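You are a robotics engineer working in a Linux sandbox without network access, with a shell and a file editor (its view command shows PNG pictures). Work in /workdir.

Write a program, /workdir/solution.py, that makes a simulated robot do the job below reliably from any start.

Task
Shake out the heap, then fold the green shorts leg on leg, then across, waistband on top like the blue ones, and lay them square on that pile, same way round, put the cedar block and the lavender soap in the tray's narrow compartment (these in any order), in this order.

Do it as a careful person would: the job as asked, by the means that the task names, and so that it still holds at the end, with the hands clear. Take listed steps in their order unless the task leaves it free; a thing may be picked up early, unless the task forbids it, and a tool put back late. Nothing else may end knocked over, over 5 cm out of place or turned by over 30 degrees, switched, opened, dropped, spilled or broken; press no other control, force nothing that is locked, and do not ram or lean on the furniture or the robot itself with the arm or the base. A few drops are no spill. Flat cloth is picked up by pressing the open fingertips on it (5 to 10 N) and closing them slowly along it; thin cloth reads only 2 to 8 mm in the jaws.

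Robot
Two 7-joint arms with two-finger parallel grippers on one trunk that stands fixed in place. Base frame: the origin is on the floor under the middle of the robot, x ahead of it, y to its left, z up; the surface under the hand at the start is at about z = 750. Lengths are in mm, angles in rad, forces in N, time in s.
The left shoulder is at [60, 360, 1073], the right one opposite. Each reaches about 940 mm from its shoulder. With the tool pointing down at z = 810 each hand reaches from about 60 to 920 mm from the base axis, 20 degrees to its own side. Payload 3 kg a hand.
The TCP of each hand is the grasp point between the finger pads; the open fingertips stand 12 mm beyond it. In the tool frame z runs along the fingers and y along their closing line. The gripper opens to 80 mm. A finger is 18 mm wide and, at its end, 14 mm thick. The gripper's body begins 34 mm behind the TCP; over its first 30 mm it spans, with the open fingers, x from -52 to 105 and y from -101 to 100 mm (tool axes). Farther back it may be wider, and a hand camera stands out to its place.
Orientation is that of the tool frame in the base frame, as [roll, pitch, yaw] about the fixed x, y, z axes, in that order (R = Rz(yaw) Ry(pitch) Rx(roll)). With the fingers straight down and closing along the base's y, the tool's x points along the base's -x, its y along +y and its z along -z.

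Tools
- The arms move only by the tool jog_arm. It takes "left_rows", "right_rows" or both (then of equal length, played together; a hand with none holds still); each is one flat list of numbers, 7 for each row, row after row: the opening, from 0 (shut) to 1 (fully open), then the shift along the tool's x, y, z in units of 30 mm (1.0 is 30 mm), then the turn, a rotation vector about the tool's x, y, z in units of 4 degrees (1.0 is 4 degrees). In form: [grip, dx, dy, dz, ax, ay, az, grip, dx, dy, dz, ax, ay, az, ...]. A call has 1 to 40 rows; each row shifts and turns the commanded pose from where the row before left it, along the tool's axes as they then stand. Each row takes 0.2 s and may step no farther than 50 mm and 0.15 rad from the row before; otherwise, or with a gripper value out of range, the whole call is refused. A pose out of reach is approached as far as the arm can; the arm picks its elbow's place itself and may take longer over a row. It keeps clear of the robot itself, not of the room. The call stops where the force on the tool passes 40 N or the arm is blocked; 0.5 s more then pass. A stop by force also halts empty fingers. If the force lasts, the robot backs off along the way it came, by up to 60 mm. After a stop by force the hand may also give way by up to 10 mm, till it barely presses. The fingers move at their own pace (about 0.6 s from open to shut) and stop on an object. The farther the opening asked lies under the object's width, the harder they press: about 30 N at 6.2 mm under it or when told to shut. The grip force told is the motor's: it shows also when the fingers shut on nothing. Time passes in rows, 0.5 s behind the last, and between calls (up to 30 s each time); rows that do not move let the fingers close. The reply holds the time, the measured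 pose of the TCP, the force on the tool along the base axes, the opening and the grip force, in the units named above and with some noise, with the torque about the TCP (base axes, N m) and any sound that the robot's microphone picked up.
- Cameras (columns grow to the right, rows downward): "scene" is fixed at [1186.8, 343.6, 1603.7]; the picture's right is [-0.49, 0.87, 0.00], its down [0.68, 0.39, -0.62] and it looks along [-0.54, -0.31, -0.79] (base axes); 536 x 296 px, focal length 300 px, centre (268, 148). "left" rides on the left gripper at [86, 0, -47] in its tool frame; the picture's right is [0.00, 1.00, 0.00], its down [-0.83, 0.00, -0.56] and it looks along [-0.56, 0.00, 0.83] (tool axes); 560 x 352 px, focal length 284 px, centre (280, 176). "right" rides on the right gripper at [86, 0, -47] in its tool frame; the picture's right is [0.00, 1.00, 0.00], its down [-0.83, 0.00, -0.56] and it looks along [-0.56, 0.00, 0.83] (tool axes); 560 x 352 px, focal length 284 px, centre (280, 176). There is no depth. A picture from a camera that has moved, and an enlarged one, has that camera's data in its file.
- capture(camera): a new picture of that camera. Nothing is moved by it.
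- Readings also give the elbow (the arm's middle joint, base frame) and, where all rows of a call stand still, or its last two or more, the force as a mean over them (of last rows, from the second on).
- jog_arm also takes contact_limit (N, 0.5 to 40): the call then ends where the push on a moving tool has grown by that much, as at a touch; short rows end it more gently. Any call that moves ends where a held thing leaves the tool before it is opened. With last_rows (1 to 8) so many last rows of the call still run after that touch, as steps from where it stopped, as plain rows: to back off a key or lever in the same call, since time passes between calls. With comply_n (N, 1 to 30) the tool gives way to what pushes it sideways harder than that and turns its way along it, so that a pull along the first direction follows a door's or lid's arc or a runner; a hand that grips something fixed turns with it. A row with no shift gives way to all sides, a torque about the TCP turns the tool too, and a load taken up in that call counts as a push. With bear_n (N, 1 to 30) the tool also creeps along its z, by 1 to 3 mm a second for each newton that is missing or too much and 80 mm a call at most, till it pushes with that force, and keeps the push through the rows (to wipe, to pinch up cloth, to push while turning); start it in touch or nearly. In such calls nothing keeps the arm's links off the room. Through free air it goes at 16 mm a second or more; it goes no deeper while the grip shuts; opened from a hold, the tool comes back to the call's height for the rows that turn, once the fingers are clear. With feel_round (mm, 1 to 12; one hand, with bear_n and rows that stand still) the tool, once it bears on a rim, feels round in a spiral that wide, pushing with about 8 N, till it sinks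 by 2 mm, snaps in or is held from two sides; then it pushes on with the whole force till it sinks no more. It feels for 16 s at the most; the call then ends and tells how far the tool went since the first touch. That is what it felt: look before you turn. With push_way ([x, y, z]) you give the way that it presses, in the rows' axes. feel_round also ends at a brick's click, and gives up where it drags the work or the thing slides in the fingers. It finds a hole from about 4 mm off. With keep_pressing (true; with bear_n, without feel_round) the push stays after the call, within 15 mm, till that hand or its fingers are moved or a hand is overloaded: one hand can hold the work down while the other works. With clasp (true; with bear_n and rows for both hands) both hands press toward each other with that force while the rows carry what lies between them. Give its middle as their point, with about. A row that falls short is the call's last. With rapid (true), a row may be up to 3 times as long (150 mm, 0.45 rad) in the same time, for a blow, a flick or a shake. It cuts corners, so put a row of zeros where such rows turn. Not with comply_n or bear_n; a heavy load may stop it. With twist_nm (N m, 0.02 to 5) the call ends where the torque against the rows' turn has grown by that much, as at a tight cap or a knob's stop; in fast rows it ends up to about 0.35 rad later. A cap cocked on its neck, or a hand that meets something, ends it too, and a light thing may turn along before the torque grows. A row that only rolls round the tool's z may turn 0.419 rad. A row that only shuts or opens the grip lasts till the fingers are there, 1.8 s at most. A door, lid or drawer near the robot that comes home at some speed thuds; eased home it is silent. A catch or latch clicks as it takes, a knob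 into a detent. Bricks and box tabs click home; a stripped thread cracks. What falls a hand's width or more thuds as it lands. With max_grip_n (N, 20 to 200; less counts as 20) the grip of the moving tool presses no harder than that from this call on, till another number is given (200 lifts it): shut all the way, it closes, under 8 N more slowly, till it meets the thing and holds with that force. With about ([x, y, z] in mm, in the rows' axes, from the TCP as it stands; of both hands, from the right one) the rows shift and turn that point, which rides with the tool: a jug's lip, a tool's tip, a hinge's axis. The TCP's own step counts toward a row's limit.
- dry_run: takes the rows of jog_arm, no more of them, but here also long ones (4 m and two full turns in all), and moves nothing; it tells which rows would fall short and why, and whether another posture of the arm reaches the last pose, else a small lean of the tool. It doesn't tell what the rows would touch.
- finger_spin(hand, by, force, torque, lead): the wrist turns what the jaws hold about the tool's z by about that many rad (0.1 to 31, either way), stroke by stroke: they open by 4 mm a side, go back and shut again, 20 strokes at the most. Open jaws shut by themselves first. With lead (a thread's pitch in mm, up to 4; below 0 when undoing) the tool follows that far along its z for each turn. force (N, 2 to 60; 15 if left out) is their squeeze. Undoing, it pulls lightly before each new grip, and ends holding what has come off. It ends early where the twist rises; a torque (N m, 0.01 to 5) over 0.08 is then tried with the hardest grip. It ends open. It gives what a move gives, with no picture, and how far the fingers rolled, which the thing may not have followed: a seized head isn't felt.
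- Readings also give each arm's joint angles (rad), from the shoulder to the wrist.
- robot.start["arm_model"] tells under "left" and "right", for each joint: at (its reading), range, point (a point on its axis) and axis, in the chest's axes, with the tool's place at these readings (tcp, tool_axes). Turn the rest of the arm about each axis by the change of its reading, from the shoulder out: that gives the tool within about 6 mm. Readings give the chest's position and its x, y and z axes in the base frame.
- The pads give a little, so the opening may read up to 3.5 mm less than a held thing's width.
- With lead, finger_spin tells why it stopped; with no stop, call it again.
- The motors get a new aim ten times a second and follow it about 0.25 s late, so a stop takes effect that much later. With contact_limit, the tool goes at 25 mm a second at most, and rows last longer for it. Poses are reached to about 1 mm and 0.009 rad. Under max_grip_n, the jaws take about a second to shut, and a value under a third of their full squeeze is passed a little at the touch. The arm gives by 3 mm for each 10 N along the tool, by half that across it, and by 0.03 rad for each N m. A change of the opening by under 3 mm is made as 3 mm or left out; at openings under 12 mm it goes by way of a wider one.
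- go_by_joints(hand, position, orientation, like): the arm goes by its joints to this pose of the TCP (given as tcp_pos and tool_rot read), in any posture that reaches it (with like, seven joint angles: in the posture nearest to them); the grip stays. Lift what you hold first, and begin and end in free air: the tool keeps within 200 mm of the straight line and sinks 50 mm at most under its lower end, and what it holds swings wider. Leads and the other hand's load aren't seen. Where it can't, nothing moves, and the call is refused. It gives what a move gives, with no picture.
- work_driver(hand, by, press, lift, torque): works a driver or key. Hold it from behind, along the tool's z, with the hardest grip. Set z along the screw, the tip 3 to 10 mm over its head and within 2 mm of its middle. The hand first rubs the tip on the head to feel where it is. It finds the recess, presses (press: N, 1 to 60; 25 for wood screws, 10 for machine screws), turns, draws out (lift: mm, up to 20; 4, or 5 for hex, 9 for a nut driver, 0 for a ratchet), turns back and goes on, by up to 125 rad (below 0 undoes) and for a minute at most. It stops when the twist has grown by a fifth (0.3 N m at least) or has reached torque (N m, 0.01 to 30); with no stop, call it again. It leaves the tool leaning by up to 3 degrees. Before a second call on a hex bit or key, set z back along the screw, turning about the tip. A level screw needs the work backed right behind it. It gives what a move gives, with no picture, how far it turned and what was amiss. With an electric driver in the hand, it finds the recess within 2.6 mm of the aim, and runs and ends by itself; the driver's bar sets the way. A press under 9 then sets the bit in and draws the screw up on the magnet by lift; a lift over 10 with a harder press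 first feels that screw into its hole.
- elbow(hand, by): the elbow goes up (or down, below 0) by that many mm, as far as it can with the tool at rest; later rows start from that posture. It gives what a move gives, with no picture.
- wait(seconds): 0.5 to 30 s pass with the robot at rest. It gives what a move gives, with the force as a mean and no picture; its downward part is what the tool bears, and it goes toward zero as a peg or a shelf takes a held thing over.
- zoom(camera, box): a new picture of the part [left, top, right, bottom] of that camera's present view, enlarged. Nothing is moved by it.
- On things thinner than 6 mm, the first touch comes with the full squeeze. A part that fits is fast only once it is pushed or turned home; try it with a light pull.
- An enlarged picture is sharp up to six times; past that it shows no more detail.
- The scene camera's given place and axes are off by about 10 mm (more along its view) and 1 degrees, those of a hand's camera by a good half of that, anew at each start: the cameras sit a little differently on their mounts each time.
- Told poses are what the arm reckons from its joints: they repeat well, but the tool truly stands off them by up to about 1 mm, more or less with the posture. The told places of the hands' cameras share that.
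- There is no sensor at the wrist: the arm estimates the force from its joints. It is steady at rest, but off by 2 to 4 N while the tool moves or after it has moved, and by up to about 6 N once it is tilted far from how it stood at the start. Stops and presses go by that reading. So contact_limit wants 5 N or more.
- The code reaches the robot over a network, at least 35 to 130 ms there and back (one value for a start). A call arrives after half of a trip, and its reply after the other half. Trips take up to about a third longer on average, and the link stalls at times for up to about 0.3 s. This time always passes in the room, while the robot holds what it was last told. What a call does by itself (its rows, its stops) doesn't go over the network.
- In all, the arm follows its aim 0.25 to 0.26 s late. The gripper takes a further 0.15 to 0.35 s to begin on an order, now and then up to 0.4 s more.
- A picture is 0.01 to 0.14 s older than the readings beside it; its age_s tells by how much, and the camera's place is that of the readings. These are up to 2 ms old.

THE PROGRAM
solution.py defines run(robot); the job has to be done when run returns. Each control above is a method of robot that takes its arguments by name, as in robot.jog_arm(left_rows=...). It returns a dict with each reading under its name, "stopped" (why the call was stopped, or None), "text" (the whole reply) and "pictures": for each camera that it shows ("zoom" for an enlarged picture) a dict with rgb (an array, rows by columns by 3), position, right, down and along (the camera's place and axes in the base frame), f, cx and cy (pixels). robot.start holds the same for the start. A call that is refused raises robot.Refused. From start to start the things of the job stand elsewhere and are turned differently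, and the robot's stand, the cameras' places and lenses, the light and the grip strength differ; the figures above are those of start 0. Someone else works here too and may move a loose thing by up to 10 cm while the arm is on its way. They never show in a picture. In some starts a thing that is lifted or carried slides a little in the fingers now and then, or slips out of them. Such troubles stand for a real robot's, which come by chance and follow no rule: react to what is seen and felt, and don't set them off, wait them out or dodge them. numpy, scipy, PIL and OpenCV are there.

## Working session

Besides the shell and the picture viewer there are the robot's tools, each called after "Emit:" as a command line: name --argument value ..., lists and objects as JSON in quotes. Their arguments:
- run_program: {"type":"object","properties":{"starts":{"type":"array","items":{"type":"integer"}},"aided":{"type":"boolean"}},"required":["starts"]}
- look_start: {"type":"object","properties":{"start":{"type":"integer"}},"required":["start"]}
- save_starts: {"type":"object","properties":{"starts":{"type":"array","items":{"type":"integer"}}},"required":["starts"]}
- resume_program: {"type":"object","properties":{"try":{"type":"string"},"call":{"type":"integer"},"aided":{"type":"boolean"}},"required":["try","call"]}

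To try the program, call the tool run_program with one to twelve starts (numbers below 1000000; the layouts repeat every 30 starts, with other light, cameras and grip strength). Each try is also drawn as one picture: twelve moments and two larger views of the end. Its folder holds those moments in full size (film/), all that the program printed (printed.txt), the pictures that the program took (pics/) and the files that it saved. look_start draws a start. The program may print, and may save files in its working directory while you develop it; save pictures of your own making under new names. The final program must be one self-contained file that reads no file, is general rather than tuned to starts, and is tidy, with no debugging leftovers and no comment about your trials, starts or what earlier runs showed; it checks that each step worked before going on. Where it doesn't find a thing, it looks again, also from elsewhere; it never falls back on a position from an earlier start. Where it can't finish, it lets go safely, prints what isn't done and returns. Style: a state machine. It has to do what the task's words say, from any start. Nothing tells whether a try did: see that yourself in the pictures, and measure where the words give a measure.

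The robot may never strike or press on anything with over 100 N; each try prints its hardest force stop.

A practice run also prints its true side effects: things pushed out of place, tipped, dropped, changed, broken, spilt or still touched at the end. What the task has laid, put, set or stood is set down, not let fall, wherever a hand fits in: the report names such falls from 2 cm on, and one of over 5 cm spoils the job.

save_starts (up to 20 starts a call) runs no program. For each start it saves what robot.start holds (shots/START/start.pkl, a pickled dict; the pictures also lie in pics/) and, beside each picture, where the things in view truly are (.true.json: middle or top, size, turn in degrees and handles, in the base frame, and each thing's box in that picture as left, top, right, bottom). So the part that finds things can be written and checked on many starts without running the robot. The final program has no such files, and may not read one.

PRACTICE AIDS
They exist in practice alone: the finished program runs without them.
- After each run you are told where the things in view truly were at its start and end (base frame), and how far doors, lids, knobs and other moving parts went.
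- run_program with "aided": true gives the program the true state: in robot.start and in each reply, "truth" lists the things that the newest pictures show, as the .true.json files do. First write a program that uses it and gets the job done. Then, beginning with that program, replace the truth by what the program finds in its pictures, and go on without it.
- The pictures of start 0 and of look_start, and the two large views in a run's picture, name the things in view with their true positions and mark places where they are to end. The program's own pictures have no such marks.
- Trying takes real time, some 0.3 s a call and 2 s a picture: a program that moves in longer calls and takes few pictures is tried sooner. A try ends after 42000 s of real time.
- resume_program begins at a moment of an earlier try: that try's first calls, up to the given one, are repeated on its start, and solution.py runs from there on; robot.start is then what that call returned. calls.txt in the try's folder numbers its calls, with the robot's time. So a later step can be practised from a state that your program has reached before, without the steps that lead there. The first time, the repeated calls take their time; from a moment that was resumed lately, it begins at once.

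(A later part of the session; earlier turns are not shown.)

```bash
cd /workdir; cat dev/cloth.py
```

```text
# ---------------------------------------------------------------- the shorts

def mirrored(half):
    return half + [(x, -y) for x, y in half[::-1] if y]


class Shape:
    """An outline of the shorts: the origin is the middle of the waist, the legs point to -x."""

    def __init__(self, corners):
        self.corners = np.array(corners, float)
        edges = zip(self.corners, np.roll(self.corners, -1, 0))
        self.outline = np.vstack([np.linspace(a, b, int(np.linalg.norm(b - a) / 2), False) for a, b in edges])
        self.tree = cKDTree(self.outline)
        moments = cv2.moments(self.corners.astype(np.float32))
        self.area = moments["m00"]
        self.middle = np.array([moments["m10"], moments["m01"]]) / self.area


WAIST, HEM, LENGTH = 195.0, 277.0, 462.0
ONE_SIDE = [(0, 0), (0, WAIST), (-40, WAIST + 2), (-130, 236), (-260, 266), (-LENGTH, HEM), (-442, 33), (-265, 14),
            (-250, 0)]
FLAT = Shape(mirrored(ONE_SIDE))
TUCKED = Shape(mirrored([(-18, 0), (0, 167), (-35, 158), (-200, 208), (-450, 250), (-465, 60), (-285, 12),
                         (-280, 0)]))
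STRADDLED = Shape(mirrored([(4, 0), (0, 187), (-45, 190), (-150, 232), (-260, 255), (-440, 282), (-448, 255),
                            (-285, 0)]))
LEG_ON_LEG = Shape([(x, -y) for x, y in ONE_SIDE])


class Corner:
    """A tip of the cloth's outline and the way into the cloth from there."""

    def __init__(self, tip, inward):
        self.tip, self.inward = np.array(tip, float), unit(inward)


class Cloth:
    """The shorts as they lie, seen from above."""

    def __init__(self, grid, mask):
        self.points = grid.xy[mask]
        self.outline = grid.outline(mask)
        self.area = grid.area(mask)
        self.cell = grid.cell
        self.sparse = grid.xy[::3, ::3][mask[::3, ::3]]

    def around(self, point, radius):
        return self.points[np.linalg.norm(self.points - point, axis=1) < radius]

    def corner_at(self, tip):
        return Corner(tip, self.around(tip, 50.0).mean(0) - tip)

    def corner(self, outward, near=None, radius=80.0):
        """The outline's farthest tip in a direction, within the radius if a place is named."""
        outline = self.outline
        if near is not None:
            distance = np.linalg.norm(outline - near, axis=1)
            outline = outline[distance < max(radius, distance.min() + 20.0)]
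        reach = outline @ unit(outward)
        best = outline[np.argmax(reach)]
        level = (reach > reach.max() - 3.0) & (np.linalg.norm(outline - best, axis=1) < 30.0)
        return self.corner_at(outline[level].mean(0))

    def tips(self):
        """The outline's corners, the sharpest first."""
        outline = self.outline[::3]
        fullness = np.array([(np.linalg.norm(self.sparse - p, axis=1) < 45.0).sum() for p in outline])
        fullness = fullness * (3 * self.cell) ** 2 / (np.pi * 45.0 ** 2)
        tips = []
        for i in np.argsort(fullness):
            if fullness[i] < 0.45 and all(np.linalg.norm(outline[i] - t.tip) > 70.0 for t in tips):
                tips.append(self.corner_at(outline[i]))
        return tips

    def fit(self, shape):
        """The mean gap between the shape's outline and the cloth's at their best match, and that frame."""
        tree, seen, drawn = cKDTree(self.outline), self.outline[::7], shape.outline[::7]

        def frame(pose):
            return Frame(pose[:2] - Frame([0.0, 0.0], pose[2]).world(shape.middle), wrap(pose[2]))

        def gaps(pose):
            placed = frame(pose)
            return np.concatenate([shape.tree.query(placed.local(seen))[0], tree.query(placed.world(drawn))[0]])

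        poses = [np.array([*self.sparse.mean(0), yaw]) for yaw in range(0, 360, 10)]
        means = np.array([gaps(pose).mean() for pose in poses])
        lows = [i for i in np.argsort(means) if means[i] <= min(means[i - 1], means[(i + 1) % 36])]
        fits = [optimize.least_squares(gaps, poses[i], loss="soft_l1", f_scale=10.0, x_scale=[1.0, 1.0, 0.2],
                                       max_nfev=12) for i in lows[:3]]
        best = min(fits, key=lambda fit: fit.fun.mean())
        return best.fun.mean(), frame(best.x)

    def waist_corner(self, frame, side):
        return self.corner(np.array([1.0, 0.75 * side]) @ frame.axes, frame.world([0.0, WAIST * side]))

    def hem_corner(self, frame, side):
        return self.corner(np.array([-1.0, 0.75 * side]) @ frame.axes, frame.world([-450.0, 270.0 * side]))

    def middle_line(self, frame):
        """Two places to pinch: in the middle of the waistband, and across the gap between the legs."""
        local = frame.local(self.outline)
        gap = local[(abs(local[:, 1]) < 70.0) & (abs(local[:, 0] + 300.0) < 120.0)]
        crotch = gap[gap[:, 0] > gap[:, 0].max() - 5.0].mean(0) if len(gap) else np.array([-250.0, 0.0])
        waist = np.median(local[(abs(local[:, 1] - crotch[1]) < 25.0) & (local[:, 0] > -120.0), 0])
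        between = np.array([min(crotch[0] - 20.0, -340.0), crotch[1]])
        while between[0] < crotch[0] - 20.0:
            row = gap[abs(gap[:, 0] - between[0]) < 4.0, 1]
            if len(row) == 0 or np.ptp(row) < 58.0:
                between[1] = (row.min() + row.max()) / 2 if len(row) else between[1]
                break
            between[0] += 5.0
        return frame.world([waist - 32.0, 0.7 * crotch[1]]), frame.world(between)


def find_cloth(pic, grid, least=8000.0, z=TABLE_Z + 5.0):
    mask = cloth_mask(grid, pic, z)
    return Cloth(grid, mask) if grid.area(mask) > least else None


def hanging_length(pic, hand_pos):
    """How far the cloth reaches down from the hand, in a picture taken from the side."""
    rows, columns = np.nonzero(largest(ndimage.binary_opening(likeness(pic, "green") > 0, iterations=2)))
    if len(rows) < 500:
        return None
    ways = ((columns[:, None] - pic["cx"]) * pic["right"] + (rows[:, None] - pic["cy"]) * pic["down"]
            + pic["f"] * pic["along"])
    toward = unit((hand_pos - pic["position"])[:2])
    depth = (hand_pos - pic["position"])[:2] @ toward / np.maximum(ways[:, :2] @ toward, 1.0)
    return hand_pos[2] - np.percentile(pic["position"][2] + depth * ways[:, 2], 0.1)


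# ---------------------------------------------------------------- grasps

def clearance(pos, rot, opening, obstacles):
    """The least gap from the gripper's body to the table and from body or fingers to an obstacle."""
    fingers = [[x, s * (opening / 2 + y), TIP] for x in (-9, 9) for s in (-1, 1) for y in (0, 16)]
    points = pos + np.vstack([BODY, fingers]) @ rot.T
    heights = points[:, 2] - TABLE_Z
    return min([heights[:len(BODY)].min()]
               + [np.hypot(box.distance(points), np.maximum(heights - box.size[2], 0.0)).min()
                  for box in obstacles])


def attainable(hand, pos, rot):
    stretch, roll = wrist_state(hand, pos, rot)
    return WRIST_NEAR < stretch < WRIST_REACH and -198.0 < roll < 108.0


class Pinch:
    """Where and how a hand stands to pinch up cloth."""

    def __init__(self, xy, yaw, lean, opening, floor):
        self.xy, self.yaw, self.opening = np.array(xy, float), yaw, opening
        self.tilt = direction(yaw) * lean
        self.rot = orientation(yaw, self.tilt)
        self.pos = at(xy, floor + 9.0 * abs(np.sin(np.radians(lean)))) - self.rot[:, 2] * TIP
        self.slide = np.zeros(3)

    def keep_still(self, toward):
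        """Has the hand follow the closing, so that the finger on that side stays where it stands."""
        self.slide = self.rot[:, 1] * np.sign(self.rot[:2, 1] @ toward) * self.opening / 2


def plan_pinch(hand, xy, closing, obstacles, later=0.0, leeway=90.0, opening=76.0, floor=TABLE_Z,
               facing=None):
    """The most upright pinch that closes near the given heading and leaves room for a later turn."""
    azimuth = heading(at(xy, 0.0) - SHOULDER[hand])
    options = []
    for off in np.arange(-leeway, leeway + 1.0, 10.0):
        for flip in (90.0, -90.0):
            yaw = wrist_yaw(hand, at(xy, 0.0), closing + off + flip)
            strain = max(abs(yaw + t - azimuth + 45.0 * SIDE[hand]) for t in (0.0, later))
            for lean in (0, 5, -5, 10, -10, 14, -15, -20, -25, -30, -35, -40):
                cost = 0.6 * abs(off) + abs(lean) + 0.04 * strain + max(strain - 135.0, 0.0)
                if facing is not None and abs(wrap(yaw - facing)) > 100.0:
                    cost += 20.0
                options.append((cost, yaw, lean))
    for _, yaw, lean in sorted(options):
        pinch = Pinch(xy, yaw, lean, opening, floor)
        if attainable(hand, pinch.pos, pinch.rot) and clearance(pinch.pos, pinch.rot, opening, obstacles) > 6.0:
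            return pinch
    return None


class Carry:
    """How the right hand takes a block, and how it stands to set it down."""

    def __init__(self, take, put, width):
        self.take, self.put, self.width = take, put, width


def plan_carry(block, spot, floor, near_block, near_spot):
    """Grips across the block's width if there is room, else across its length; the block stays level."""
    outward = unit(block.origin - SHOULDER["right"][:2])
    options = [(cost + abs(lean) + 3.0 * side + 2.0 * abs(off), quarter, spare, flip + off, lean, side, end)
               for cost, quarter, spare in ((0, 0, 24), (8, 0, 16), (25, 90, 14), (40, 0, 10))
               for flip in (0, 180) for off in (0, -10, 10) for end in (90, -90)
               for lean in (0, -10, 10, -20, -25, -30) for side in (0, 4, 8, 12, 16)]
    for _, quarter, spare, flip, lean, side, end in sorted(options):
        opening = min(block.size[0 if quarter else 1] + spare, 80.0)
        pos = at(block.origin, TABLE_Z + TIP + 5.0 + opening / 2 * np.sin(np.radians(side)))
        yaw = wrist_yaw("right", pos, block.yaw + quarter + flip)
        slant = np.array([lean, side * np.sign(direction(yaw + 90.0) @ outward)])
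        take = Way(pos, yaw, slant @ Frame(pos, yaw).axes, opening / 80.0)
        pos = at(spot.world([0.0, 10.0 if quarter else 1.0]), pos[2] + floor)
        yaw = wrist_yaw("right", pos, spot.yaw + end)
        put = Way(pos, yaw, slant @ Frame(pos, yaw).axes)
        if all(attainable("right", way.pos, orientation(way.yaw, way.tilt))
               and way.pos[2] > lowest_height(orientation(way.yaw, way.tilt))
               and clearance(way.pos, orientation(way.yaw, way.tilt), opening, boxes) > 4.0
               for way, boxes in ((take, near_block), (put, near_spot))):
            return Carry(take, put, block.size[0 if quarter else 1])
    return None
```

```bash
cd /workdir; sed -n 1,420p dev/job.py
```

```text
# ---------------------------------------------------------------- the job

SURVEY = [{"left": ([600, 300, 1200], [600, 0, 750], -90), "right": ([600, -520, 1150], [600, -280, 750], 90)},
          {"left": ([720, 130, 1180], [560, 20, 750], -180), "right": ([740, -330, 1150], [580, -330, 750], 180)},
          {"left": ([380, 190, 1330], [600, 190, 750], 0), "right": ([470, -340, 1200], [580, -340, 750], 0)}]
OVERVIEW = SURVEY[-1]
SIDE_VIEW = ([480, -400, 950], [480, 0, 950], 90)
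TAIL_VIEW = ([520, -230, 1130], [520, 60, 750], 90)
BITE = 30.0                # how far inside a corner the fingers pinch
PRESS = 7.0
STRETCH = {"waist": 16.0, "seam": -8.0, "tips": -8.0}
WIDEST = {"waist": 345.0, "seam": 450.0, "tips": 500.0}
FOLD_AT = 254.0            # from the waist to the cross fold
FOLD_REST = -254.0
FOLD_MIDDLE = 138.0
FOLD_OPENING = 76.0
INSET = 18.0
DRAW_IN = [(460, 320), (420, 275), (320, 170), (200, 70), (100, 45), (80, 28)]
SWING = [(-76, 307), (41, 318), (157, 328), (146, 230), (143, 117), (92, 93), (61, 69), (31, 46), (0, 24)]
BLOCK_VIEWS = [(380, 120, 1080), (330, 300, 1150), (330, -60, 1150), (200, 130, 1080)]
BLOCK_SPOTS = {"cedar block": -45.0, "lavender soap": 75.0}


class Mishap(Exception):
    """A step did not work out; the hands let go and the job looks afresh."""


def view(hand, eye, target, yaw):
    pos, rot = camera_pose(np.array(eye, float), target, yaw)
    own, tilt = yaw_and_tilt(hand, pos, rot)
    return Way(pos, yaw + wrap(own - yaw), tilt, 1.0)


def above(hand, xy, yaw, grip):
    """The waypoint that puts a hand's camera straight over a place, as near that yaw as the arm allows."""
    for off in sorted(range(-180, 180, 15), key=abs):
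        for lean in (20.0, 32.0):
            tilt = -lean * direction(yaw + off)
            rot = orientation(yaw + off, tilt)
            pos = at(xy, TABLE_Z + 240.0) - rot @ CAMERA_AT
            if attainable(hand, pos, rot) and abs(wrist_yaw(hand, pos, yaw + off) - yaw - off) < 1.0:
                return Way(pos, yaw + off, tilt, grip)
    raise Mishap("a place is out of reach")


class Job:
    """A state machine: each state is a method that returns the next one."""

    def __init__(self, robot):
        self.arms = Arms(robot)
        self.mount = {hand: np.zeros(6) for hand in HANDS}
        self.near = self.left = self.tray = self.pile = None
        self.blocks = {}
        self.cloth = self.frame = self.pair = self.held = None
        self.span = self.length = 0.0
        self.shakes = 0
        self.tried = []
        self.loose = list(BLOCKS)
        self.recover = self.look

    def run(self, state):
        while state:
            try:
                state = state()
            except Mishap as mishap:
                note("mishap", mishap)
                state = self.let_go

    # ------------------------------------------------------------ means

    def see(self, hand):
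        return remounted(self.arms.picture(hand), self.mount[hand])

    def go(self, ways, **options):
        if not self.arms.move(ways, **options):
            raise Mishap("a move was stopped")

    def travel(self, ways):
        """Takes empty hands up from the work and then to their places."""
        routes = {}
        for hand, way in ways.items():
            pos = self.arms.aim[hand][0]
            routes[hand] = [Way(at(pos, max(pos[2], TABLE_Z + 125.0))), way]
        if all(np.allclose(route[0].pos, self.arms.aim[h][0]) for h, route in routes.items()):
            routes = {h: route[1:] for h, route in routes.items()}
        return self.arms.move(routes, step=100.0)

    def overview(self):
        ways = {hand: view(hand, *OVERVIEW[hand]) for hand in HANDS}
        self.travel(ways)

    def see_cloth(self, from_far):
        """The shorts on the table. Raised parts show truest from straight above them."""
        middle = np.mean(self.lane())
        far = ([self.near + 400.0, middle, 1330.0], [self.near + 205.0, middle, TABLE_Z], -180.0)
        self.travel({"left": view("left", *(far if from_far else OVERVIEW["left"])),
                     "right": view("right", *OVERVIEW["right"])})
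        return find_cloth(self.see("left"), self.table_map())

    def obstacles(self):
        heap = Box(self.pile.world(-FOLDED / 2), self.pile.yaw, [*FOLDED, PILE_Z + 4.0 - TABLE_Z])
        return [self.tray, heap, *self.blocks.values()]

    def lane(self):
        """The right and left bounds of the free part of the table."""
        return max(box.corners()[:, 1].max() for box in self.obstacles()), self.left

    def table_map(self):
        return Map(self.near - 60.0, self.near + 720.0, self.tray.origin[1] - 150.0, self.left + 80.0, 2.0)

    def holds(self, hand):
        return self.arms.grip[hand] == 0.0 and self.arms.gap(hand) > 0.8

    def check_hold(self, *hands):
        if not all(self.holds(hand) for hand in hands):
            raise Mishap("the cloth is not in the fingers")

    def pinch_corner(self, hand, corner, later=0.0):
        xy = corner.tip + BITE * corner.inward
        if xy[0] < self.near + 22.0 or xy[1] > self.left - 22.0:
            return None
        pinch = plan_pinch(hand, xy, heading(corner.inward) + 90.0, self.obstacles(), later)
        if pinch:
            pinch.corner, pinch.later = corner, later
        return pinch

    def aim(self, pinches):
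        """Looks at each corner from straight above, where its height doesn't shift it."""
        self.travel({hand: above(hand, pinch.corner.tip, pinch.yaw, pinch.opening / 80.0) for hand, pinch in pinches.items()})
        better = {}
        for hand, pinch in pinches.items():
            x, y = pinch.corner.tip
            cloth = find_cloth(self.see(hand), Map(x - 130, x + 130, y - 130, y + 130, 1.5), 1500.0)
            corner = cloth and cloth.corner(-pinch.corner.inward, pinch.corner.tip, 60.0)
            if corner is None or np.linalg.norm(corner.tip - pinch.corner.tip) > 62.0:
                raise Mishap("the corner is no longer there")
            note("aim", hand, pinch.corner.tip, corner.tip, corner.inward)
            corner.inward = unit(corner.inward + pinch.corner.inward)
            better[hand] = self.pinch_corner(hand, corner, pinch.later) or pinch
        return better

    def hover(self, pinches):
        if not self.travel({h: Way(p.pos + 75.0 * UP, p.yaw, p.tilt, p.opening / 80.0) for h, p in pinches.items()}):
            raise Mishap("a hand did not get over the cloth")

    def pinch(self, pinches):
        self.hover(pinches)
        self.press(pinches)

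    def press(self, pinches, press=PRESS):
        """Presses the open fingertips on the cloth and closes them slowly along it."""
        arms = self.arms
        self.go({h: [Way(p.pos + 40.0 * UP), Way(p.pos - 12.0 * p.rot[:, 2])] for h, p in pinches.items()}, step=30.0)
        arms.play({h: [(arms.aim[h][0] + p.slide * shut, arms.aim[h][1], p.opening / 80.0 * (1.0 - shut))
                       for shut in (0.0, 0.0, 0.0, 0.25, 0.5, 0.75, 1.0)] for h, p in pinches.items()}, bear_n=press)
        if arms.last["stopped"]:
            arms.play({h: [(*arms.aim[h], 0.0)] * 2 for h in pinches})
        self.check_hold(*pinches)

    def release(self, hands, opening=36.0):
        self.arms.move({hand: Way(grip=opening / 80.0) for hand in hands})

    def shake(self, hands, stroke, times):
        arms = self.arms
        arms.play({h: [(arms.aim[h][0] + stroke * k, arms.aim[h][1], 0.0) for k in (1, 1, 0, 0) * times]
                   for h in hands}, rapid=True)
        self.check_hold(*hands)

    # ------------------------------------------------------------ states

    def survey(self):
        """Trues up the hand cameras and finds the table, the tray, the pile and the blocks."""
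        views = [(h, self.arms.robot.start["pictures"][h]) for h in HANDS if h in self.arms.robot.start["pictures"]]
        for poses in SURVEY:
            self.travel({hand: view(hand, *poses[hand]) for hand in HANDS})
            views += [(hand, self.arms.picture(hand)) for hand in HANDS]
        self.mount = mount_errors(views)
        pics = [remounted(pic, self.mount[hand]) for hand, pic in views]
        self.near, self.left = find_table(pics[-2])
        self.tray = find_tray(pics[-1], self.near)
        self.pile = find_pile(pics[-1], self.tray)
        for pic in pics:
            self.note_blocks(pic)
        return self.look

    def note_blocks(self, pic):
        grid = Map(self.near + 10.0, self.near + 640.0, -700.0, 300.0, 1.5)
        allowed = self.tray.distance(grid.xy) > 3.0
        for name in BLOCKS:
            block = find_block(pic, name, grid, allowed)
            if block:
                self.blocks[name] = block

    def look(self):
        """Sees how the shorts lie and picks the step that takes them furthest."""
        (kind, held), self.held = self.held or (None, None), None
        cloth = self.cloth = self.see_cloth(kind == "waist")
        if cloth is None:
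            return None
        if cloth.area < 0.4 * FLAT.area:
            return self.lift_heap
        match, frame = cloth.fit(FLAT)
        note("flat", match, frame.origin, frame.yaw, cloth.area)
        if match < 20.0 and abs(frame.yaw) < 25.0:
            self.frame = frame
            return self.fold_legs
        other, straddled = cloth.fit(STRADDLED)
        note("straddled", other, straddled.origin, straddled.yaw)
        if min(match, other) < 26.0 and kind != "waist":
            frame = frame if match < other else straddled
            if self.choose_pair([cloth.waist_corner(frame, side) for side in (1, -1)], "waist"):
                return self.take_pair
        if held:
            tips = cloth.tips()
            pairs = [(a, b) for i, a in enumerate(tips) for b in tips[:i]
                     if max(min(np.linalg.norm(c.tip - xy) for xy in held) for c in (a, b)) > 150.0]
            for a, b in sorted(pairs, key=lambda pair: -np.linalg.norm(pair[0].tip - pair[1].tip))[:3]:
                if np.linalg.norm(a.tip - b.tip) > 400.0 and self.choose_pair([a, b], "tips"):
                    return self.take_pair
        return self.lift_heap

    def choose_pair(self, corners, kind, ordered=False):
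        """Shares two corners out to the hands, if both can be pinched."""
        if not ordered:
            corners = sorted(corners, key=lambda c: -c.tip[1] - 0.2 * c.tip[0])
        for order in (corners, corners[::-1]):
            across = heading(order[1].tip - order[0].tip)
            if abs(wrap(across + 90.0)) > 115.0:
                continue
            pinches, turns = {}, {}
            for hand, corner, toward in zip(HANDS, order, (across, across + 180.0)):
                turns[hand] = wrap(-90.0 - across) - 45.0 * SIDE[hand] - wrap(heading(corner.inward) - toward)
                pinches[hand] = self.pinch_corner(hand, corner, turns[hand])
            if all(pinches.values()):
                self.pair, self.kind = pinches, kind
                return True
        return False

    def lift_heap(self):
        """Takes the heap by one of its tips."""
        tips = self.cloth.tips() + [self.cloth.corner(direction(a)) for a in (90, 45, 0, 135, -45, 180, -90)]
        tips.sort(key=lambda c: sum(np.linalg.norm(c.tip - old) < 30.0 for old in self.tried))
        for corner in tips:
            pinch = self.pinch_corner("left", corner)
            if pinch:
                self.tried.append(corner.tip)
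                self.pinch({"left": pinch})
                self.shakes = 0
                return self.shake_out
        return None

    def shake_out(self):
        """Shakes the shorts from the left hand and trails them out, their lowest tip last."""
        arms = self.arms
        right, left = self.lane()
        top = np.array([self.near + 150.0, right + 110.0, 1460.0])
        self.go({"left": [Way(arms.aim["left"][0] + 120.0 * UP), Way(top, -90.0, UPRIGHT)],
                 "right": [Way(), view("right", *SIDE_VIEW)]}, step=75.0)
        self.shake(["left"], -90.0 * UP, 2)
        self.shakes += 1
        self.length = hanging_length(self.see("right"), arms.pos("left")) or 600.0
        note("length", self.length)
        low = at(top, min(TABLE_Z + self.length + 25.0, top[2]))
        end = np.array([top[0] + 70.0, left - 140.0, low[2] - 190.0])
        self.go({"left": [Way(low), Way(end)], "right": [Way(), view("right", *TAIL_VIEW)]})
        self.check_hold("left")
        if self.length > 600.0 or self.shakes > 2 or self.shakes > 1 and self.length > 530.0:
            return self.take_tail
        return self.change_hold

    def tail(self):
        cloth = find_cloth(self.see("right"), self.table_map())
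        if cloth is None:
            raise Mishap("the shorts are not in view")
        return cloth.corner([-0.15, -1.0])

    def change_hold(self):
        """Lays the shorts down and takes them by the tip that hung lowest."""
        self.go({"left": Way([self.near + 420.0, self.left - 170.0, TABLE_Z + 70.0])}, step=70.0)
        self.release(["left"], 60.0)
        pinch = self.pinch_corner("left", self.tail())
        if pinch is None:
            return self.look
        self.travel({"left": Way(at(self.arms.aim["left"][0], TABLE_Z + 220.0)), "right": view("right", *SIDE_VIEW)})
        self.pinch({"left": pinch})
        return self.shake_out

    def take_tail(self):
        pinch = self.pinch_corner("right", self.tail(), 45.0)
        if pinch is None:
            raise Mishap("the lowest tip is out of reach")
        self.pinch({"right": pinch})
        self.span, self.kind = 0.86 * self.length, "tips"
        self.yaws = {"left": -135.0, "right": pinch.yaw + 45.0}
        return self.spread

    def take_pair(self):
        pinches = self.aim(self.pair)
        self.yaws = {hand: pinch.yaw + pinch.later for hand, pinch in pinches.items()}
        ends = [pinch.xy + pinch.slide[:2] for pinch in pinches.values()]
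        self.span = np.linalg.norm(ends[0] - ends[1]) - 25.0
        self.pinch(pinches)
        return self.spread

    def spread(self):
        """Shakes the shorts out between both hands and draws them onto the table over its edge."""
        arms = self.arms
        right, left = self.lane()
        widest = min(WIDEST[self.kind], left - right - 100.0)
        middle = min(max(self.tray.corners()[:, 1].max() + 320.0, right + 45.0 + widest / 2), left - 25.0 - widest / 2)
        span = min(self.span, widest - 40.0)

        def both(span, *points):
            return {h: [Way([self.near + x, middle + span / 2 * SIDE[h], TABLE_Z + z], self.yaws[h], UPRIGHT)
                        for x, z in points] for h in HANDS}

        ways = both(span, (190.0, 590.0))
        self.go({h: [Way(arms.aim[h][0] + 90.0 * UP)] + ways[h] for h in HANDS}, step=60.0, hold=2)
        self.check_hold(*HANDS)
        taut = not arms.move(both(widest, (190.0, 590.0)), step=5.0, contact_limit=5.0)
        span = np.linalg.norm(arms.pos("left") - arms.pos("right")) + taut * STRETCH[self.kind]
        self.go(both(span, (190.0, 590.0)))
        self.shake(HANDS, np.array([-100.0, 0.0, 0.0]), 2)
        self.go(both(span, (-60.0, 580.0)), step=35.0, hold=3)
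        self.check_hold(*HANDS)
        self.go(both(span, (-55.0, 170.0), (80.0, 60.0), (430.0, 55.0), (458.0, 26.0)))
        self.check_hold(*HANDS)
        self.held = self.kind, [arms.pos(h)[:2] for h in HANDS]
        self.release(HANDS)
        return self.look

    def let_go(self):
        """Sets down whatever cloth is still held, in the free middle of the table."""
        arms = self.arms
        holding = [hand for hand in HANDS if self.holds(hand)]
        empty = [hand for hand in HANDS if hand not in holding]
        if empty:
            self.release(empty, 60.0)
            self.travel({hand: Way([520.0, 430.0 * SIDE[hand], 1150.0], -90.0 * SIDE[hand], UPRIGHT) for hand in empty})
        if holding:
            middle = np.array([self.near + 230.0, np.mean(self.lane())])
            middle -= np.mean([arms.pos(hand)[:2] for hand in holding], 0)
            if min(arms.pos(hand)[2] for hand in holding) > TABLE_Z + 32.0:
                arms.move({h: [Way(at(arms.pos(h), 1400.0)), Way(at(arms.pos(h)[:2] + middle, 1400.0), tilt=UPRIGHT),
                               Way(at(arms.pos(h)[:2] + middle, TABLE_Z + 80.0))] for h in holding}, step=60.0)
            self.release(holding, 60.0)
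        return self.recover

    def carry(self, pinches, stations, span=None, tilts=None):
        """Waypoints that take both pinches through stations (x, y, height, heading) of the line between them."""
        line = pinches["left"].xy - pinches["right"].xy
        half = (span or np.linalg.norm(line)) / 2
        return {h: [Way(at(np.array([x, y]) + half * SIDE[h] * direction(yaw), TABLE_Z + height),
                        pinches[h].yaw + wrap(yaw - heading(line)), tilts[h] if tilts else UPRIGHT)
                    for x, y, height, yaw in stations] for h in HANDS}

    def lift_off(self, pinches, height):
        """Stations that raise two pinches from the table and turn them till the hands are side by side."""
        middle = (pinches["left"].xy + pinches["right"].xy) / 2
        start = heading(pinches["left"].xy - pinches["right"].xy)
        return [(*middle, max(height * rise, 70.0), start + wrap(90.0 - start) * part)
                for rise, part in ((0.2, 0.0), (0.5, 0.22), (0.8, 0.5), (1.0, 0.75), (1.0, 1.0))]

    def gather(self, hand, pinch):
        """Draws the cloth under the open fingertips half way together, and leaves it there."""
        self.go({hand: [Way(pinch.pos + 40.0 * UP), Way(pinch.pos - 10.0 * pinch.rot[:, 2])]}, step=30.0)
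        self.arms.play({hand: [(*self.arms.aim[hand], g) for g in (1.0, 1.0, 1.0, 0.8, 0.6, 0.45, 0.45)]}, bear_n=6.0)
        self.go({hand: [Way(pinch.pos + 25.0 * UP), Way(pinch.pos + 50.0 * UP, grip=1.0)]}, step=25.0)

    def fold_legs(self):
        """Lifts the shorts by their middle line, so that leg hangs on leg, and lays them down so."""
        frame = self.frame
        waist, between = self.cloth.middle_line(frame)
        pinches = {h: plan_pinch(h, xy, frame.yaw + 90.0, self.obstacles(), 90.0, 0.0, 80.0, facing=facing)
                   for h, xy, facing in (("left", waist, 180.0), ("right", between, 0.0))}
        note("legs", {h: (p.xy, p.yaw, p.tilt) if p else None for h, p in pinches.items()})
        self.hover(pinches)
        self.gather("right", pinches["right"])
        self.press(pinches)
        y = self.left - 130.0 - np.linalg.norm(waist - between) / 2
        self.go(self.carry(pinches, self.lift_off(pinches, 340.0)[:-1] + [(self.near + 400.0, y, 350.0, 90.0)]), hold=2)
        self.check_hold(*HANDS)
        self.shake(HANDS, np.array([-70.0, 0.0, 0.0]), 2)
        self.go(self.carry(pinches, [(self.near + x, y, height, 90.0) for x, height in DRAW_IN]), step=40.0)
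        self.check_hold(*HANDS)
        self.release(HANDS)
        return self.check_legs

    def check_legs(self):
        self.cloth = self.see_cloth(False)
        match, self.frame = self.cloth.fit(LEG_ON_LEG)
        note("leg on leg", match, self.frame.origin, self.frame.yaw, self.cloth.area)
        return self.fold_across if match < 22.0 else self.look

    def fold_across(self):
        """Picks the shorts up along the line of the cross fold, so that both halves hang down."""
        frame, local = self.frame, self.frame.local(self.cloth.outline)
        waist = np.median(local[(local[:, 0] > -90.0) & (abs(local[:, 1] + WAIST / 2) < 60.0), 0])
        line = waist - FOLD_AT
        band = local[abs(local[:, 0] - line - 8.0) < 14.0, 1]
        edges = {"left": np.median(band[band > -100.0]), "right": np.median(band[band < -100.0])}
        pinches = {h: plan_pinch(h, frame.world([line, edges[h] - INSET * SIDE[h]]), frame.yaw, self.obstacles(),
                                 leeway=0.0, opening=FOLD_OPENING, facing=frame.yaw - 90.0 * SIDE[h]) for h in HANDS}
        note("across", waist, edges, {h: (p.xy, p.yaw, p.tilt) if p else None for h, p in pinches.items()})
        self.see_pile()
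        self.hover(pinches)
        self.press(pinches, 8.0)
        self.pair = pinches
        self.go(self.carry(pinches, self.lift_off(pinches, PILE_Z - TABLE_Z + SWING[0][1])), hold=1)
        self.check_hold(*HANDS)
        return self.lay_on_pile

    def see_pile(self):
        pic = self.see("right")
        tray = find_tray(pic, self.near)
        pile = tray and find_pile(pic, tray)
        if pile:
            self.tray, self.pile = tray, pile
```

```bash
cd /workdir; sed -n 420,540p dev/job.py; cat dev/dbg.py dev/dbg2.py dev/e10.py dev/b.sh dev/l.sh; cat dev/mock.py
```

```text
            self.tray, self.pile = tray, pile

    def lay_on_pile(self):
        """Swings the hanging halves out over the pile and lays them down, the fold last."""
        arms = self.arms

        ready, *swing = [(*self.pile.world([ahead + FOLD_REST, -FOLD_MIDDLE]), PILE_Z - TABLE_Z + height,
                          self.pile.yaw + 90.0) for ahead, height in SWING]
        tilts = {"left": tilt_toward(self.pile.origin - SHOULDER["left"][:2], 25.0), "right": np.array([12.0, 0.0])}
        self.go(self.carry(self.pair, [ready], tilts=tilts), step=30.0, hold=8)
        self.check_hold(*HANDS)
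        arms.play({h: [(way.pos, within_reach(h, way.pos, orientation(way.yaw, way.tilt)), 0.0) for way in ways]
                   for h, ways in self.carry(self.pair, swing, tilts=tilts).items()}, rapid=True)
        self.release(HANDS, 30.0)
        self.go({h: Way(arms.aim[h][0] + at(self.pile.axes[0] * -45.0, 35.0)) for h in HANDS}, step=20.0)
        return self.check_pile

    def check_pile(self):
        self.overview()
        x, y = self.tray.origin
        cloth = find_cloth(self.see("right"), Map(x - 260, x + 260, y - 320, y + 320, 1.5), z=PILE_Z + 15.0)
        local = self.pile.local(cloth.outline)
        note("packet", local.min(0), local.max(0), cloth.area)
        self.recover = self.seek_block
        return self.seek_block

    def block_map(self):
        return Map(self.near + 10.0, self.near + 640.0, -700.0, 300.0, 1.5)

    def see_block(self, name):
        """The block as the right hand's camera shows it, on the table or in the narrow compartment."""
        pic, grid = self.see("right"), self.block_map()
        self.note_blocks(pic)
        return (find_block(pic, name, grid, self.tray.distance(grid.xy) > 2.0)
                or find_block(pic, name, grid, self.narrow().distance(grid.xy) < 3.0, TABLE_Z + TRAY_FLOOR))

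    def narrow(self):
        return Box(self.tray.world([0.0, NARROW_AT]), self.tray.yaw, NARROW)

    def stack(self, height):
        return Box(self.pile.world(-FOLDED / 2), self.pile.yaw, [*FOLDED + 20.0, PILE_Z + height - TABLE_Z])

    def plan_block(self, name, block):
        """To the narrow compartment, or to the open table first where no one grip serves both ends."""
        others = [self.tray, self.stack(40.0)] + [box for other, box in self.blocks.items() if other != name]
        spot = Frame(self.tray.world([BLOCK_SPOTS[name], NARROW_AT]), self.tray.yaw)
        clear = Frame(self.tray.world([150.0, TRAY[1] / 2 + 150.0]), self.tray.yaw)
        return (plan_carry(block, spot, TRAY_FLOOR, others, [self.stack(48.0)])
                or plan_carry(block, clear, 0.0, others, others))

    def seek_block(self):
        """Looks for the next block, from several places till it is seen."""
        if not self.loose:
            return self.finish
        for x, y, z in BLOCK_VIEWS:
            eye = np.array([self.near + x, self.tray.origin[1] + y, z])
            self.travel({"right": view("right", eye, at(eye[:2] + [0.0, 60.0], TABLE_Z), 90.0)})
            self.block = self.see_block(self.loose[0])
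            if self.block:
                return self.take_block
        return None

    def take_block(self):
        """Comes over the block, makes sure that it is still there, and grips it."""
        name, block = self.loose[0], self.block
        if self.narrow().distance(block.corners()).max() < 5.0:
            self.blocks.pop(self.loose.pop(0), None)
            return self.seek_block
        for final in (False, True):
            self.plan = self.plan_block(name, block)
            if self.plan is None:
                return None
            take = self.plan.take
            note("carry", name, block.origin, block.yaw, self.plan.__dict__)
            if not final:
                self.travel({"right": Way(take.pos + 100.0 * UP, take.yaw, take.tilt, take.grip)})
                block = self.see_block(name)
                if block is None:
                    return self.seek_block
                if np.linalg.norm(block.origin - self.block.origin) > 8.0:
                    self.block = block
                    return self.take_block
        self.go({"right": [Way(take.pos + 95.0 * UP, take.yaw, take.tilt, take.grip), Way(take.pos + 34.0 * UP)]}, step=30.0)
        self.go({"right": Way(take.pos)}, step=5.0, contact_limit=8.0)
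        self.arms.move({"right": Way(grip=0.0)}, hold=1)
        if abs(self.arms.gap("right") - self.plan.width) > 7.0:
            raise Mishap("the block is not in the fingers")
        return self.put_block

    def put_block(self):
        """Carries the block low, round the pile, and sets it down in the narrow compartment."""
        arms, take, put = self.arms, self.plan.take, self.plan.put
        height = take.pos[2] + 48.0
        start, end = self.tray.local(take.pos), self.tray.local(put.pos)
        beside = max(start[1], end[1], TRAY[1] / 2 + 30.0)
        route = [Way(at(take.pos, height)), Way(at(self.tray.world([start[0], beside]), height)),
                 Way(at(self.tray.world([end[0], beside]), height), put.yaw, put.tilt), Way(at(put.pos, height))]
        self.go({"right": route + [Way(put.pos + 28.0 * UP)]}, step=30.0)
        if abs(arms.gap("right") - self.plan.width) > 7.0:
            raise Mishap("the block has slipped")
        arms.move({"right": Way(put.pos - 6.0 * UP)}, step=4.0, contact_limit=7.0)
        arms.move({"right": Way(grip=take.grip)})
        self.go({"right": Way(put.pos + 100.0 * UP)}, step=35.0)
        self.block = self.see_block(self.loose[0])
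        note("put", self.block and self.tray.local(self.block.origin))
        return self.take_block if self.block else self.seek_block

    def finish(self):
        self.overview()
        self.see("right")
        return None

import time as _time, pickle as _pickle
_T0=_time.time(); _LOG=open('log.txt','w'); _DATA=[]
def dlog(*a):
    print(*a,file=_LOG,flush=True)
_call=Arms.call
def _logged(self,name,**k):
    r=_call(self,name,**k)
    self.n=getattr(self,'n',0)+1
    extra=[l for l in r['text'].split('\n') if not l.startswith(('left_','right_','chest','clock','left joints','right joints','pictures'))]
    t=truth(r) or {}
    if name in('capture','zoom'):
        for c,p in r['pictures'].items():
            _pickle.dump({'pic':p,'cam':k['camera'],'truth':r.get('truth'),'tcp':{h:(self.pos(h),self.rot(h),self.gap(h)) for h in HANDS},'tag':getattr(self,'tag','')},open(f'p{self.n:03d}.pkl','wb'))
        dlog(f"[{self.n}] {name} {k['camera']} {getattr(self,'tag','')}")
    else:
        f=lambda v:' '.join(f'{x:.0f}' for x in v)
        dlog(f"[{self.n} {r.get('clock',0):.1f}s {_time.time()-_T0:.0f}r] {getattr(self,'tag','')} "+' '.join(f"{h[0].upper()}({f(self.pos(h))}) g{self.gap(h)} f({f(self.force(h))})" for h in HANDS),'|',' / '.join(f(c) for c in t.get('own_corners',[])+[t.get('neck',[])]),t.get('lies_open',''),t.get('top_z',''),' '.join(extra)[:400])
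    return r
Arms.call=_logged
_play=Arms.play
def _played(self,tracks,**o):
    ok=_play(self,tracks,**o)
    if not ok and not self.last['stopped']:
        dlog('  # OFF',{h:((self.pos(h)-t[-1][0]).round(),round(Rotation.from_matrix(t[-1][1].T@self.rot(h)).magnitude(),3),np.round(self.last[h+'_joint angles'],2)) for h,t in tracks.items()})
    return ok
Arms.play=_played
def truth(r,name='green shorts'):
    for x in r.get('truth') or []:
        if x['name']==name: return x
def variant(robot,n):
    return int(abs(robot.start['left_tcp_pos'][0]*10+robot.start['right_tcp_pos'][1]*30))%n

def note(*a):
    with np.printoptions(precision=1,suppress=True):
        dlog('  #',*[round(x,3) if isinstance(x,float) else x for x in a])
def _run(self,state,stop=lambda job,name:False):
    self.count={}
    while state:
        name=state.__name__; self.arms.tag=name; self.count[name]=self.count.get(name,0)+1
        if stop(self,name): return
        if self.arms.last.get('clock',0)>LIMIT and name=='look': dlog('TIME'); return
        try: state=state()
        except Mishap as m:
            note('MISHAP',m); state=self.let_go
LIMIT=1e9
Job.run=_run
_survey=Job.survey
def survey(self):
    r=_survey(self)
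    room=dict(mount={h:self.mount[h].round(3).tolist() for h in HANDS},near=float(self.near),left=float(self.left),tray=[*self.tray.origin.round(1).tolist(),round(self.tray.yaw,2)],pile=[*self.pile.origin.round(1).tolist(),round(self.pile.yaw,2)],blocks={n:[*b.origin.round(1).tolist(),round(b.yaw,1)] for n,b in self.blocks.items()})
    dlog('ROOM',room); _pickle.dump(room,open('room.pkl','wb'))
    return r
Job.survey=survey
def furnish(job,room):
    job.mount={h:np.array(v) for h,v in room['mount'].items()}; job.near=room['near']; job.left=room['left']
    job.tray=Box(room['tray'][:2],room['tray'][2],TRAY); job.pile=Frame(room['pile'][:2],room['pile'][2])
    job.blocks={n:Box(b[:2],b[2],BLOCKS[n][1]) for n,b in room['blocks'].items()}
    _pickle.dump(room,open('room.pkl','wb'))
def snap(job,tag):
    old=getattr(job.arms,'tag',''); job.arms.tag=tag; job.arms.zoom('scene',[110,20,380,200]); job.arms.tag=old
Way.__repr__=lambda w:f'Way({np.round(w.pos)},{w.yaw:.0f},{np.round(w.tilt)},{w.grip})'

LIMIT=210
_shake=Job.shake
def shake(self,hands,stroke,times):
    _shake(self,hands,stroke,times)
    if self.arms.tag in('spread',): snap(self,'hang')
Job.shake=shake
def run(robot):
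    job=Job(robot); job.run(job.survey)
#!/bin/bash
cd /workdir; dev/mk.sh dev/core.py dev/vis.py dev/cal.py dev/cloth.py dev/job.py dev/dbg.py dev/dbg2.py "$@"
#!/bin/bash
grep -v 'capture\|zoom' /workdir/runs/$1/log.txt | sed 's/; the commanded pose.*//' | cut -c1-${2:-210}
import sys,pickle,numpy as np,cv2,json,os,importlib.util
from scipy.spatial.transform import Rotation as Rot
class Refused(Exception): pass
class Mock:
    Refused=Refused
    def __init__(s,start=1,render=None):
        s.start=pickle.load(open(f'/workdir/shots/{start}/start.pkl','rb')); s.m=s.start['arm_model']
        s.truth=json.load(open(f'/workdir/shots/{start}/pics/000_scene.true.json'))['things']; s.start['truth']=s.truth
        s.q={h:np.array(s.m[h]['at']) for h in s.m}; s.clock=0; s.g={h:80. for h in s.m}; s.poly=None; s.no=start
        s.cmd={h:s.fk(h,s.q[h])[:2] for h in s.m}; s.n=0
    def fk(s,h,q):
        m=s.m[h]; R=np.eye(3); t=np.zeros(3); ax=[];pt=[]
        for i in range(7):
            a=np.array(m['axis'][i]); p=np.array(m['point'][i]); ax.append(R@a); pt.append(R@p+t)
            Q=Rot.from_rotvec(a/np.linalg.norm(a)*(q[i]-m['at'][i])).as_matrix(); t=t+R@(p-Q@p); R=R@Q
        p=R@np.array(m['tcp'])+t; T=Rot.from_matrix(R@np.array(m['tool_axes']).T).as_matrix()
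        J=np.array([np.r_[np.cross(a,p-b),a*300] for a,b in zip(ax,pt)]).T
        return p+[0,0,1073],T,J,pt
    def ik(s,h,p,R):
        q=s.q[h].copy(); lo,hi=np.array(s.m[h]['range']).T; lo=lo.copy(); lo[3]=0.55
        for it in range(25):
            P,T,J,_=s.fk(h,q); e=np.r_[p-P,Rot.from_matrix(R@T.T).as_rotvec()*300]
            if it>2 and np.abs(e).max()<.2: break
            Ji=J.T@np.linalg.inv(J@J.T+100*np.eye(6)); n=np.zeros(7); n[2]=-.05*q[2]*(it<3)
            q=np.clip(q+np.clip(Ji@e+(np.eye(7)-Ji@J)@n,-.2,.2),lo,hi)
        s.q[h]=q; return np.linalg.norm(e[:3]),np.linalg.norm(e[3:])/300
    def reply(s):
        r={'stopped':None,'text':'','pictures':{},'clock':s.clock,'truth':s.truth}
        for h in s.m:
            p,R=s.fk(h,s.q[h])[:2]
            r.update({h+'_tcp_pos':p.tolist(),h+'_tool_rot':Rot.from_matrix(R).as_euler('xyz').tolist(),h+'_finger_gap':round(max(s.g[h],4),1),h+'_force':[0,0,0],h+'_gripper_force':0,h+'_joint angles':s.q[h].tolist()})
        return r
    def jog_arm(s,left_rows=None,right_rows=None,**k):
        s.n+=1; rows={h:np.array(r).reshape(-1,7) for h,r in (('left',left_rows),('right',right_rows)) if r is not None}
        n={len(r) for r in rows.values()}; assert len(n)==1; n=n.pop(); assert 1<=n<=40
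        lim=3 if k.get('rapid') else 1; worst={}; near=1e9; bend=9; s.closest=(1e9,)
        for i in range(n):
            for h,r in rows.items():
                g,d,w=r[i,0],r[i,1:4]*30,r[i,4:]*np.radians(4)
                assert 0<=g<=1 and np.linalg.norm(d)<=50*lim and np.linalg.norm(w)<=.15*lim,(h,i,g,d,w)
                p,R=s.cmd[h]; s.cmd[h]=(p+R@d,R@Rot.from_rotvec(w).as_matrix()); s.g[h]=g*80 if g>0 else s.shut()
                e=s.ik(h,*s.cmd[h])
                if e[0]>3 or e[1]>.03: worst[h]=(i,n,np.round(e,2),s.cmd[h][0].round(),s.q[h].round(2))
            near=min(near,s.clearance()); bend=min(bend,s.q['left'][5],s.q['right'][5])
        if worst: print('call',s.n,'SHORT',worst)
        if bend<.25: print('call',s.n,'WRIST',round(bend,2))
        if near<float(os.environ.get('NEAR',15)): print('call',s.n,'NEAR',round(near),[s.cmd[h][0].round() for h in s.m],*s.closest[1:])
        for h in worst: s.cmd[h]=s.fk(h,s.q[h])[:2]
        s.clock+=n*.2+.6; return s.reply()
    def shut(s): return 4.
    def clearance(s):
        B={}
        for h in s.m:
            p,R,_,pt=s.fk(h,s.q[h]); pt=[x+[0,0,1073] for x in pt]
            b=[(pt[3]+(pt[4]-pt[3])*t,60) for t in np.linspace(0,1,6)]+[(p-R[:,2]*z,50) for z in (130,170,210,260)]+[(p+R@[0,y,-65],33) for y in (-70,-35,0,35,70)]+[(p+R@[80,0,-55],28),(p,10)]
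            B[h]=(np.array([x[0] for x in b]),np.array([x[1] for x in b]))
        D=np.linalg.norm(B['left'][0][:,None]-B['right'][0][None],axis=2)-B['left'][1][:,None]-B['right'][1][None]; i,j=np.unravel_index(D.argmin(),D.shape)
        if D.min()<s.closest[0]: s.closest=(D.min().round(),i,j,B['left'][0][i].round(),B['right'][0][j].round())
        return D.min()
    def wait(s,seconds): s.n+=1; s.clock+=seconds; return s.reply()
    def cam(s,c):
        if c=='scene': return dict(s.start['pictures']['scene'])
        p,R=s.fk(c,s.q[c])[:2]
        return dict(position=p+R@[86,0,-47],right=R@[0,1,0],down=R@[-.8268,0,-.5625],along=R@[-.5625,0,.8268],f=283.5,cx=280.,cy=176.,rgb=np.zeros((352,560,3),np.uint8))
    def draw(s,pic):
        im=np.full(pic['rgb'].shape,(90,50,25),np.uint8); T={}
        for t in s.truth[::-1]: T[t['name']]=t
        def fill(P,z,c):
            P=np.c_[np.array(P,float)[:,:2],np.broadcast_to(z,len(P))]
            P=np.vstack([np.linspace(a,b,30) for a,b in zip(P,np.roll(P,-1,0))])-pic['position']; d=P@pic['along']; P=P[d>25]; d=d[d>25]
            if len(d)>2: cv2.fillPoly(im,[np.clip(np.c_[pic['cx']+pic['f']*(P@pic['right'])/d-.5,pic['cy']+pic['f']*(P@pic['down'])/d-.5]*16,-3e5,3e5).astype(np.int32)],c,cv2.LINE_AA,4)
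        def rect(t,size=None,off=(0,0)):
            a=np.radians(t['yaw']); R=np.array([[np.cos(a),np.sin(a)],[-np.sin(a),np.cos(a)]])
            return np.array(t['centre'][:2])+(np.array([[1,1],[-1,1],[-1,-1],[1,-1]])*np.array(size or t['size'][:2])/2+off)@R
        dx=50*(s.no==23); fill([[340+dx,502-dx],[340+dx,-800],[1100,-800],[1100,502-dx]],750,(150,148,143))
        fill(rect(T['pine linen tray']),774,(225,195,130))
        fill(rect(max([t for t in s.truth if 'blue' in t['name']],key=lambda t:t['centre'][2]),(285,265),(-14,0)),786,(60,65,95))
        for n,c in(('cedar block',(205,130,85)),('lavender soap',(185,150,195))):
            for z in np.linspace(750,T[n]['foot_top_z'][1],8): fill(rect(T[n]),z,c)
        P=s.poly() if s.poly else None
        if P is not None: fill(P[0],P[1],(70,100,70))
        pic['rgb']=im; return pic
    def capture(s,camera):
        s.n+=1; r=s.reply(); r['pictures']={camera:s.draw(s.cam(camera))}; return r
    def zoom(s,camera,box):
        s.n+=1; p=s.cam(camera); H,W=p['rgb'].shape[:2]; k=min(W/(box[2]-box[0]),H/(box[3]-box[1]))
        p['cx']=W/2+(p['cx']-(box[0]+box[2])/2)*k; p['cy']=H/2+(p['cy']-(box[1]+box[3])/2)*k; p['f']*=k
        r=s.reply(); r['pictures']={'zoom':s.draw(p)}; return r
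def load_solution():
    os.makedirs('/tmp/mock',exist_ok=True); os.chdir('/tmp/mock')
    sp=importlib.util.spec_from_file_location('solution','/workdir/solution.py'); m=importlib.util.module_from_spec(sp); sp.loader.exec_module(m); return m
if __name__=='__main__':
    m=load_solution()
    for st in sys.argv[1:]:
        r=Mock(int(st))
        if hasattr(m,'mock_setup'): m.mock_setup(r)
        m.run(r); print('clock',r.clock,'calls',r.n)
```

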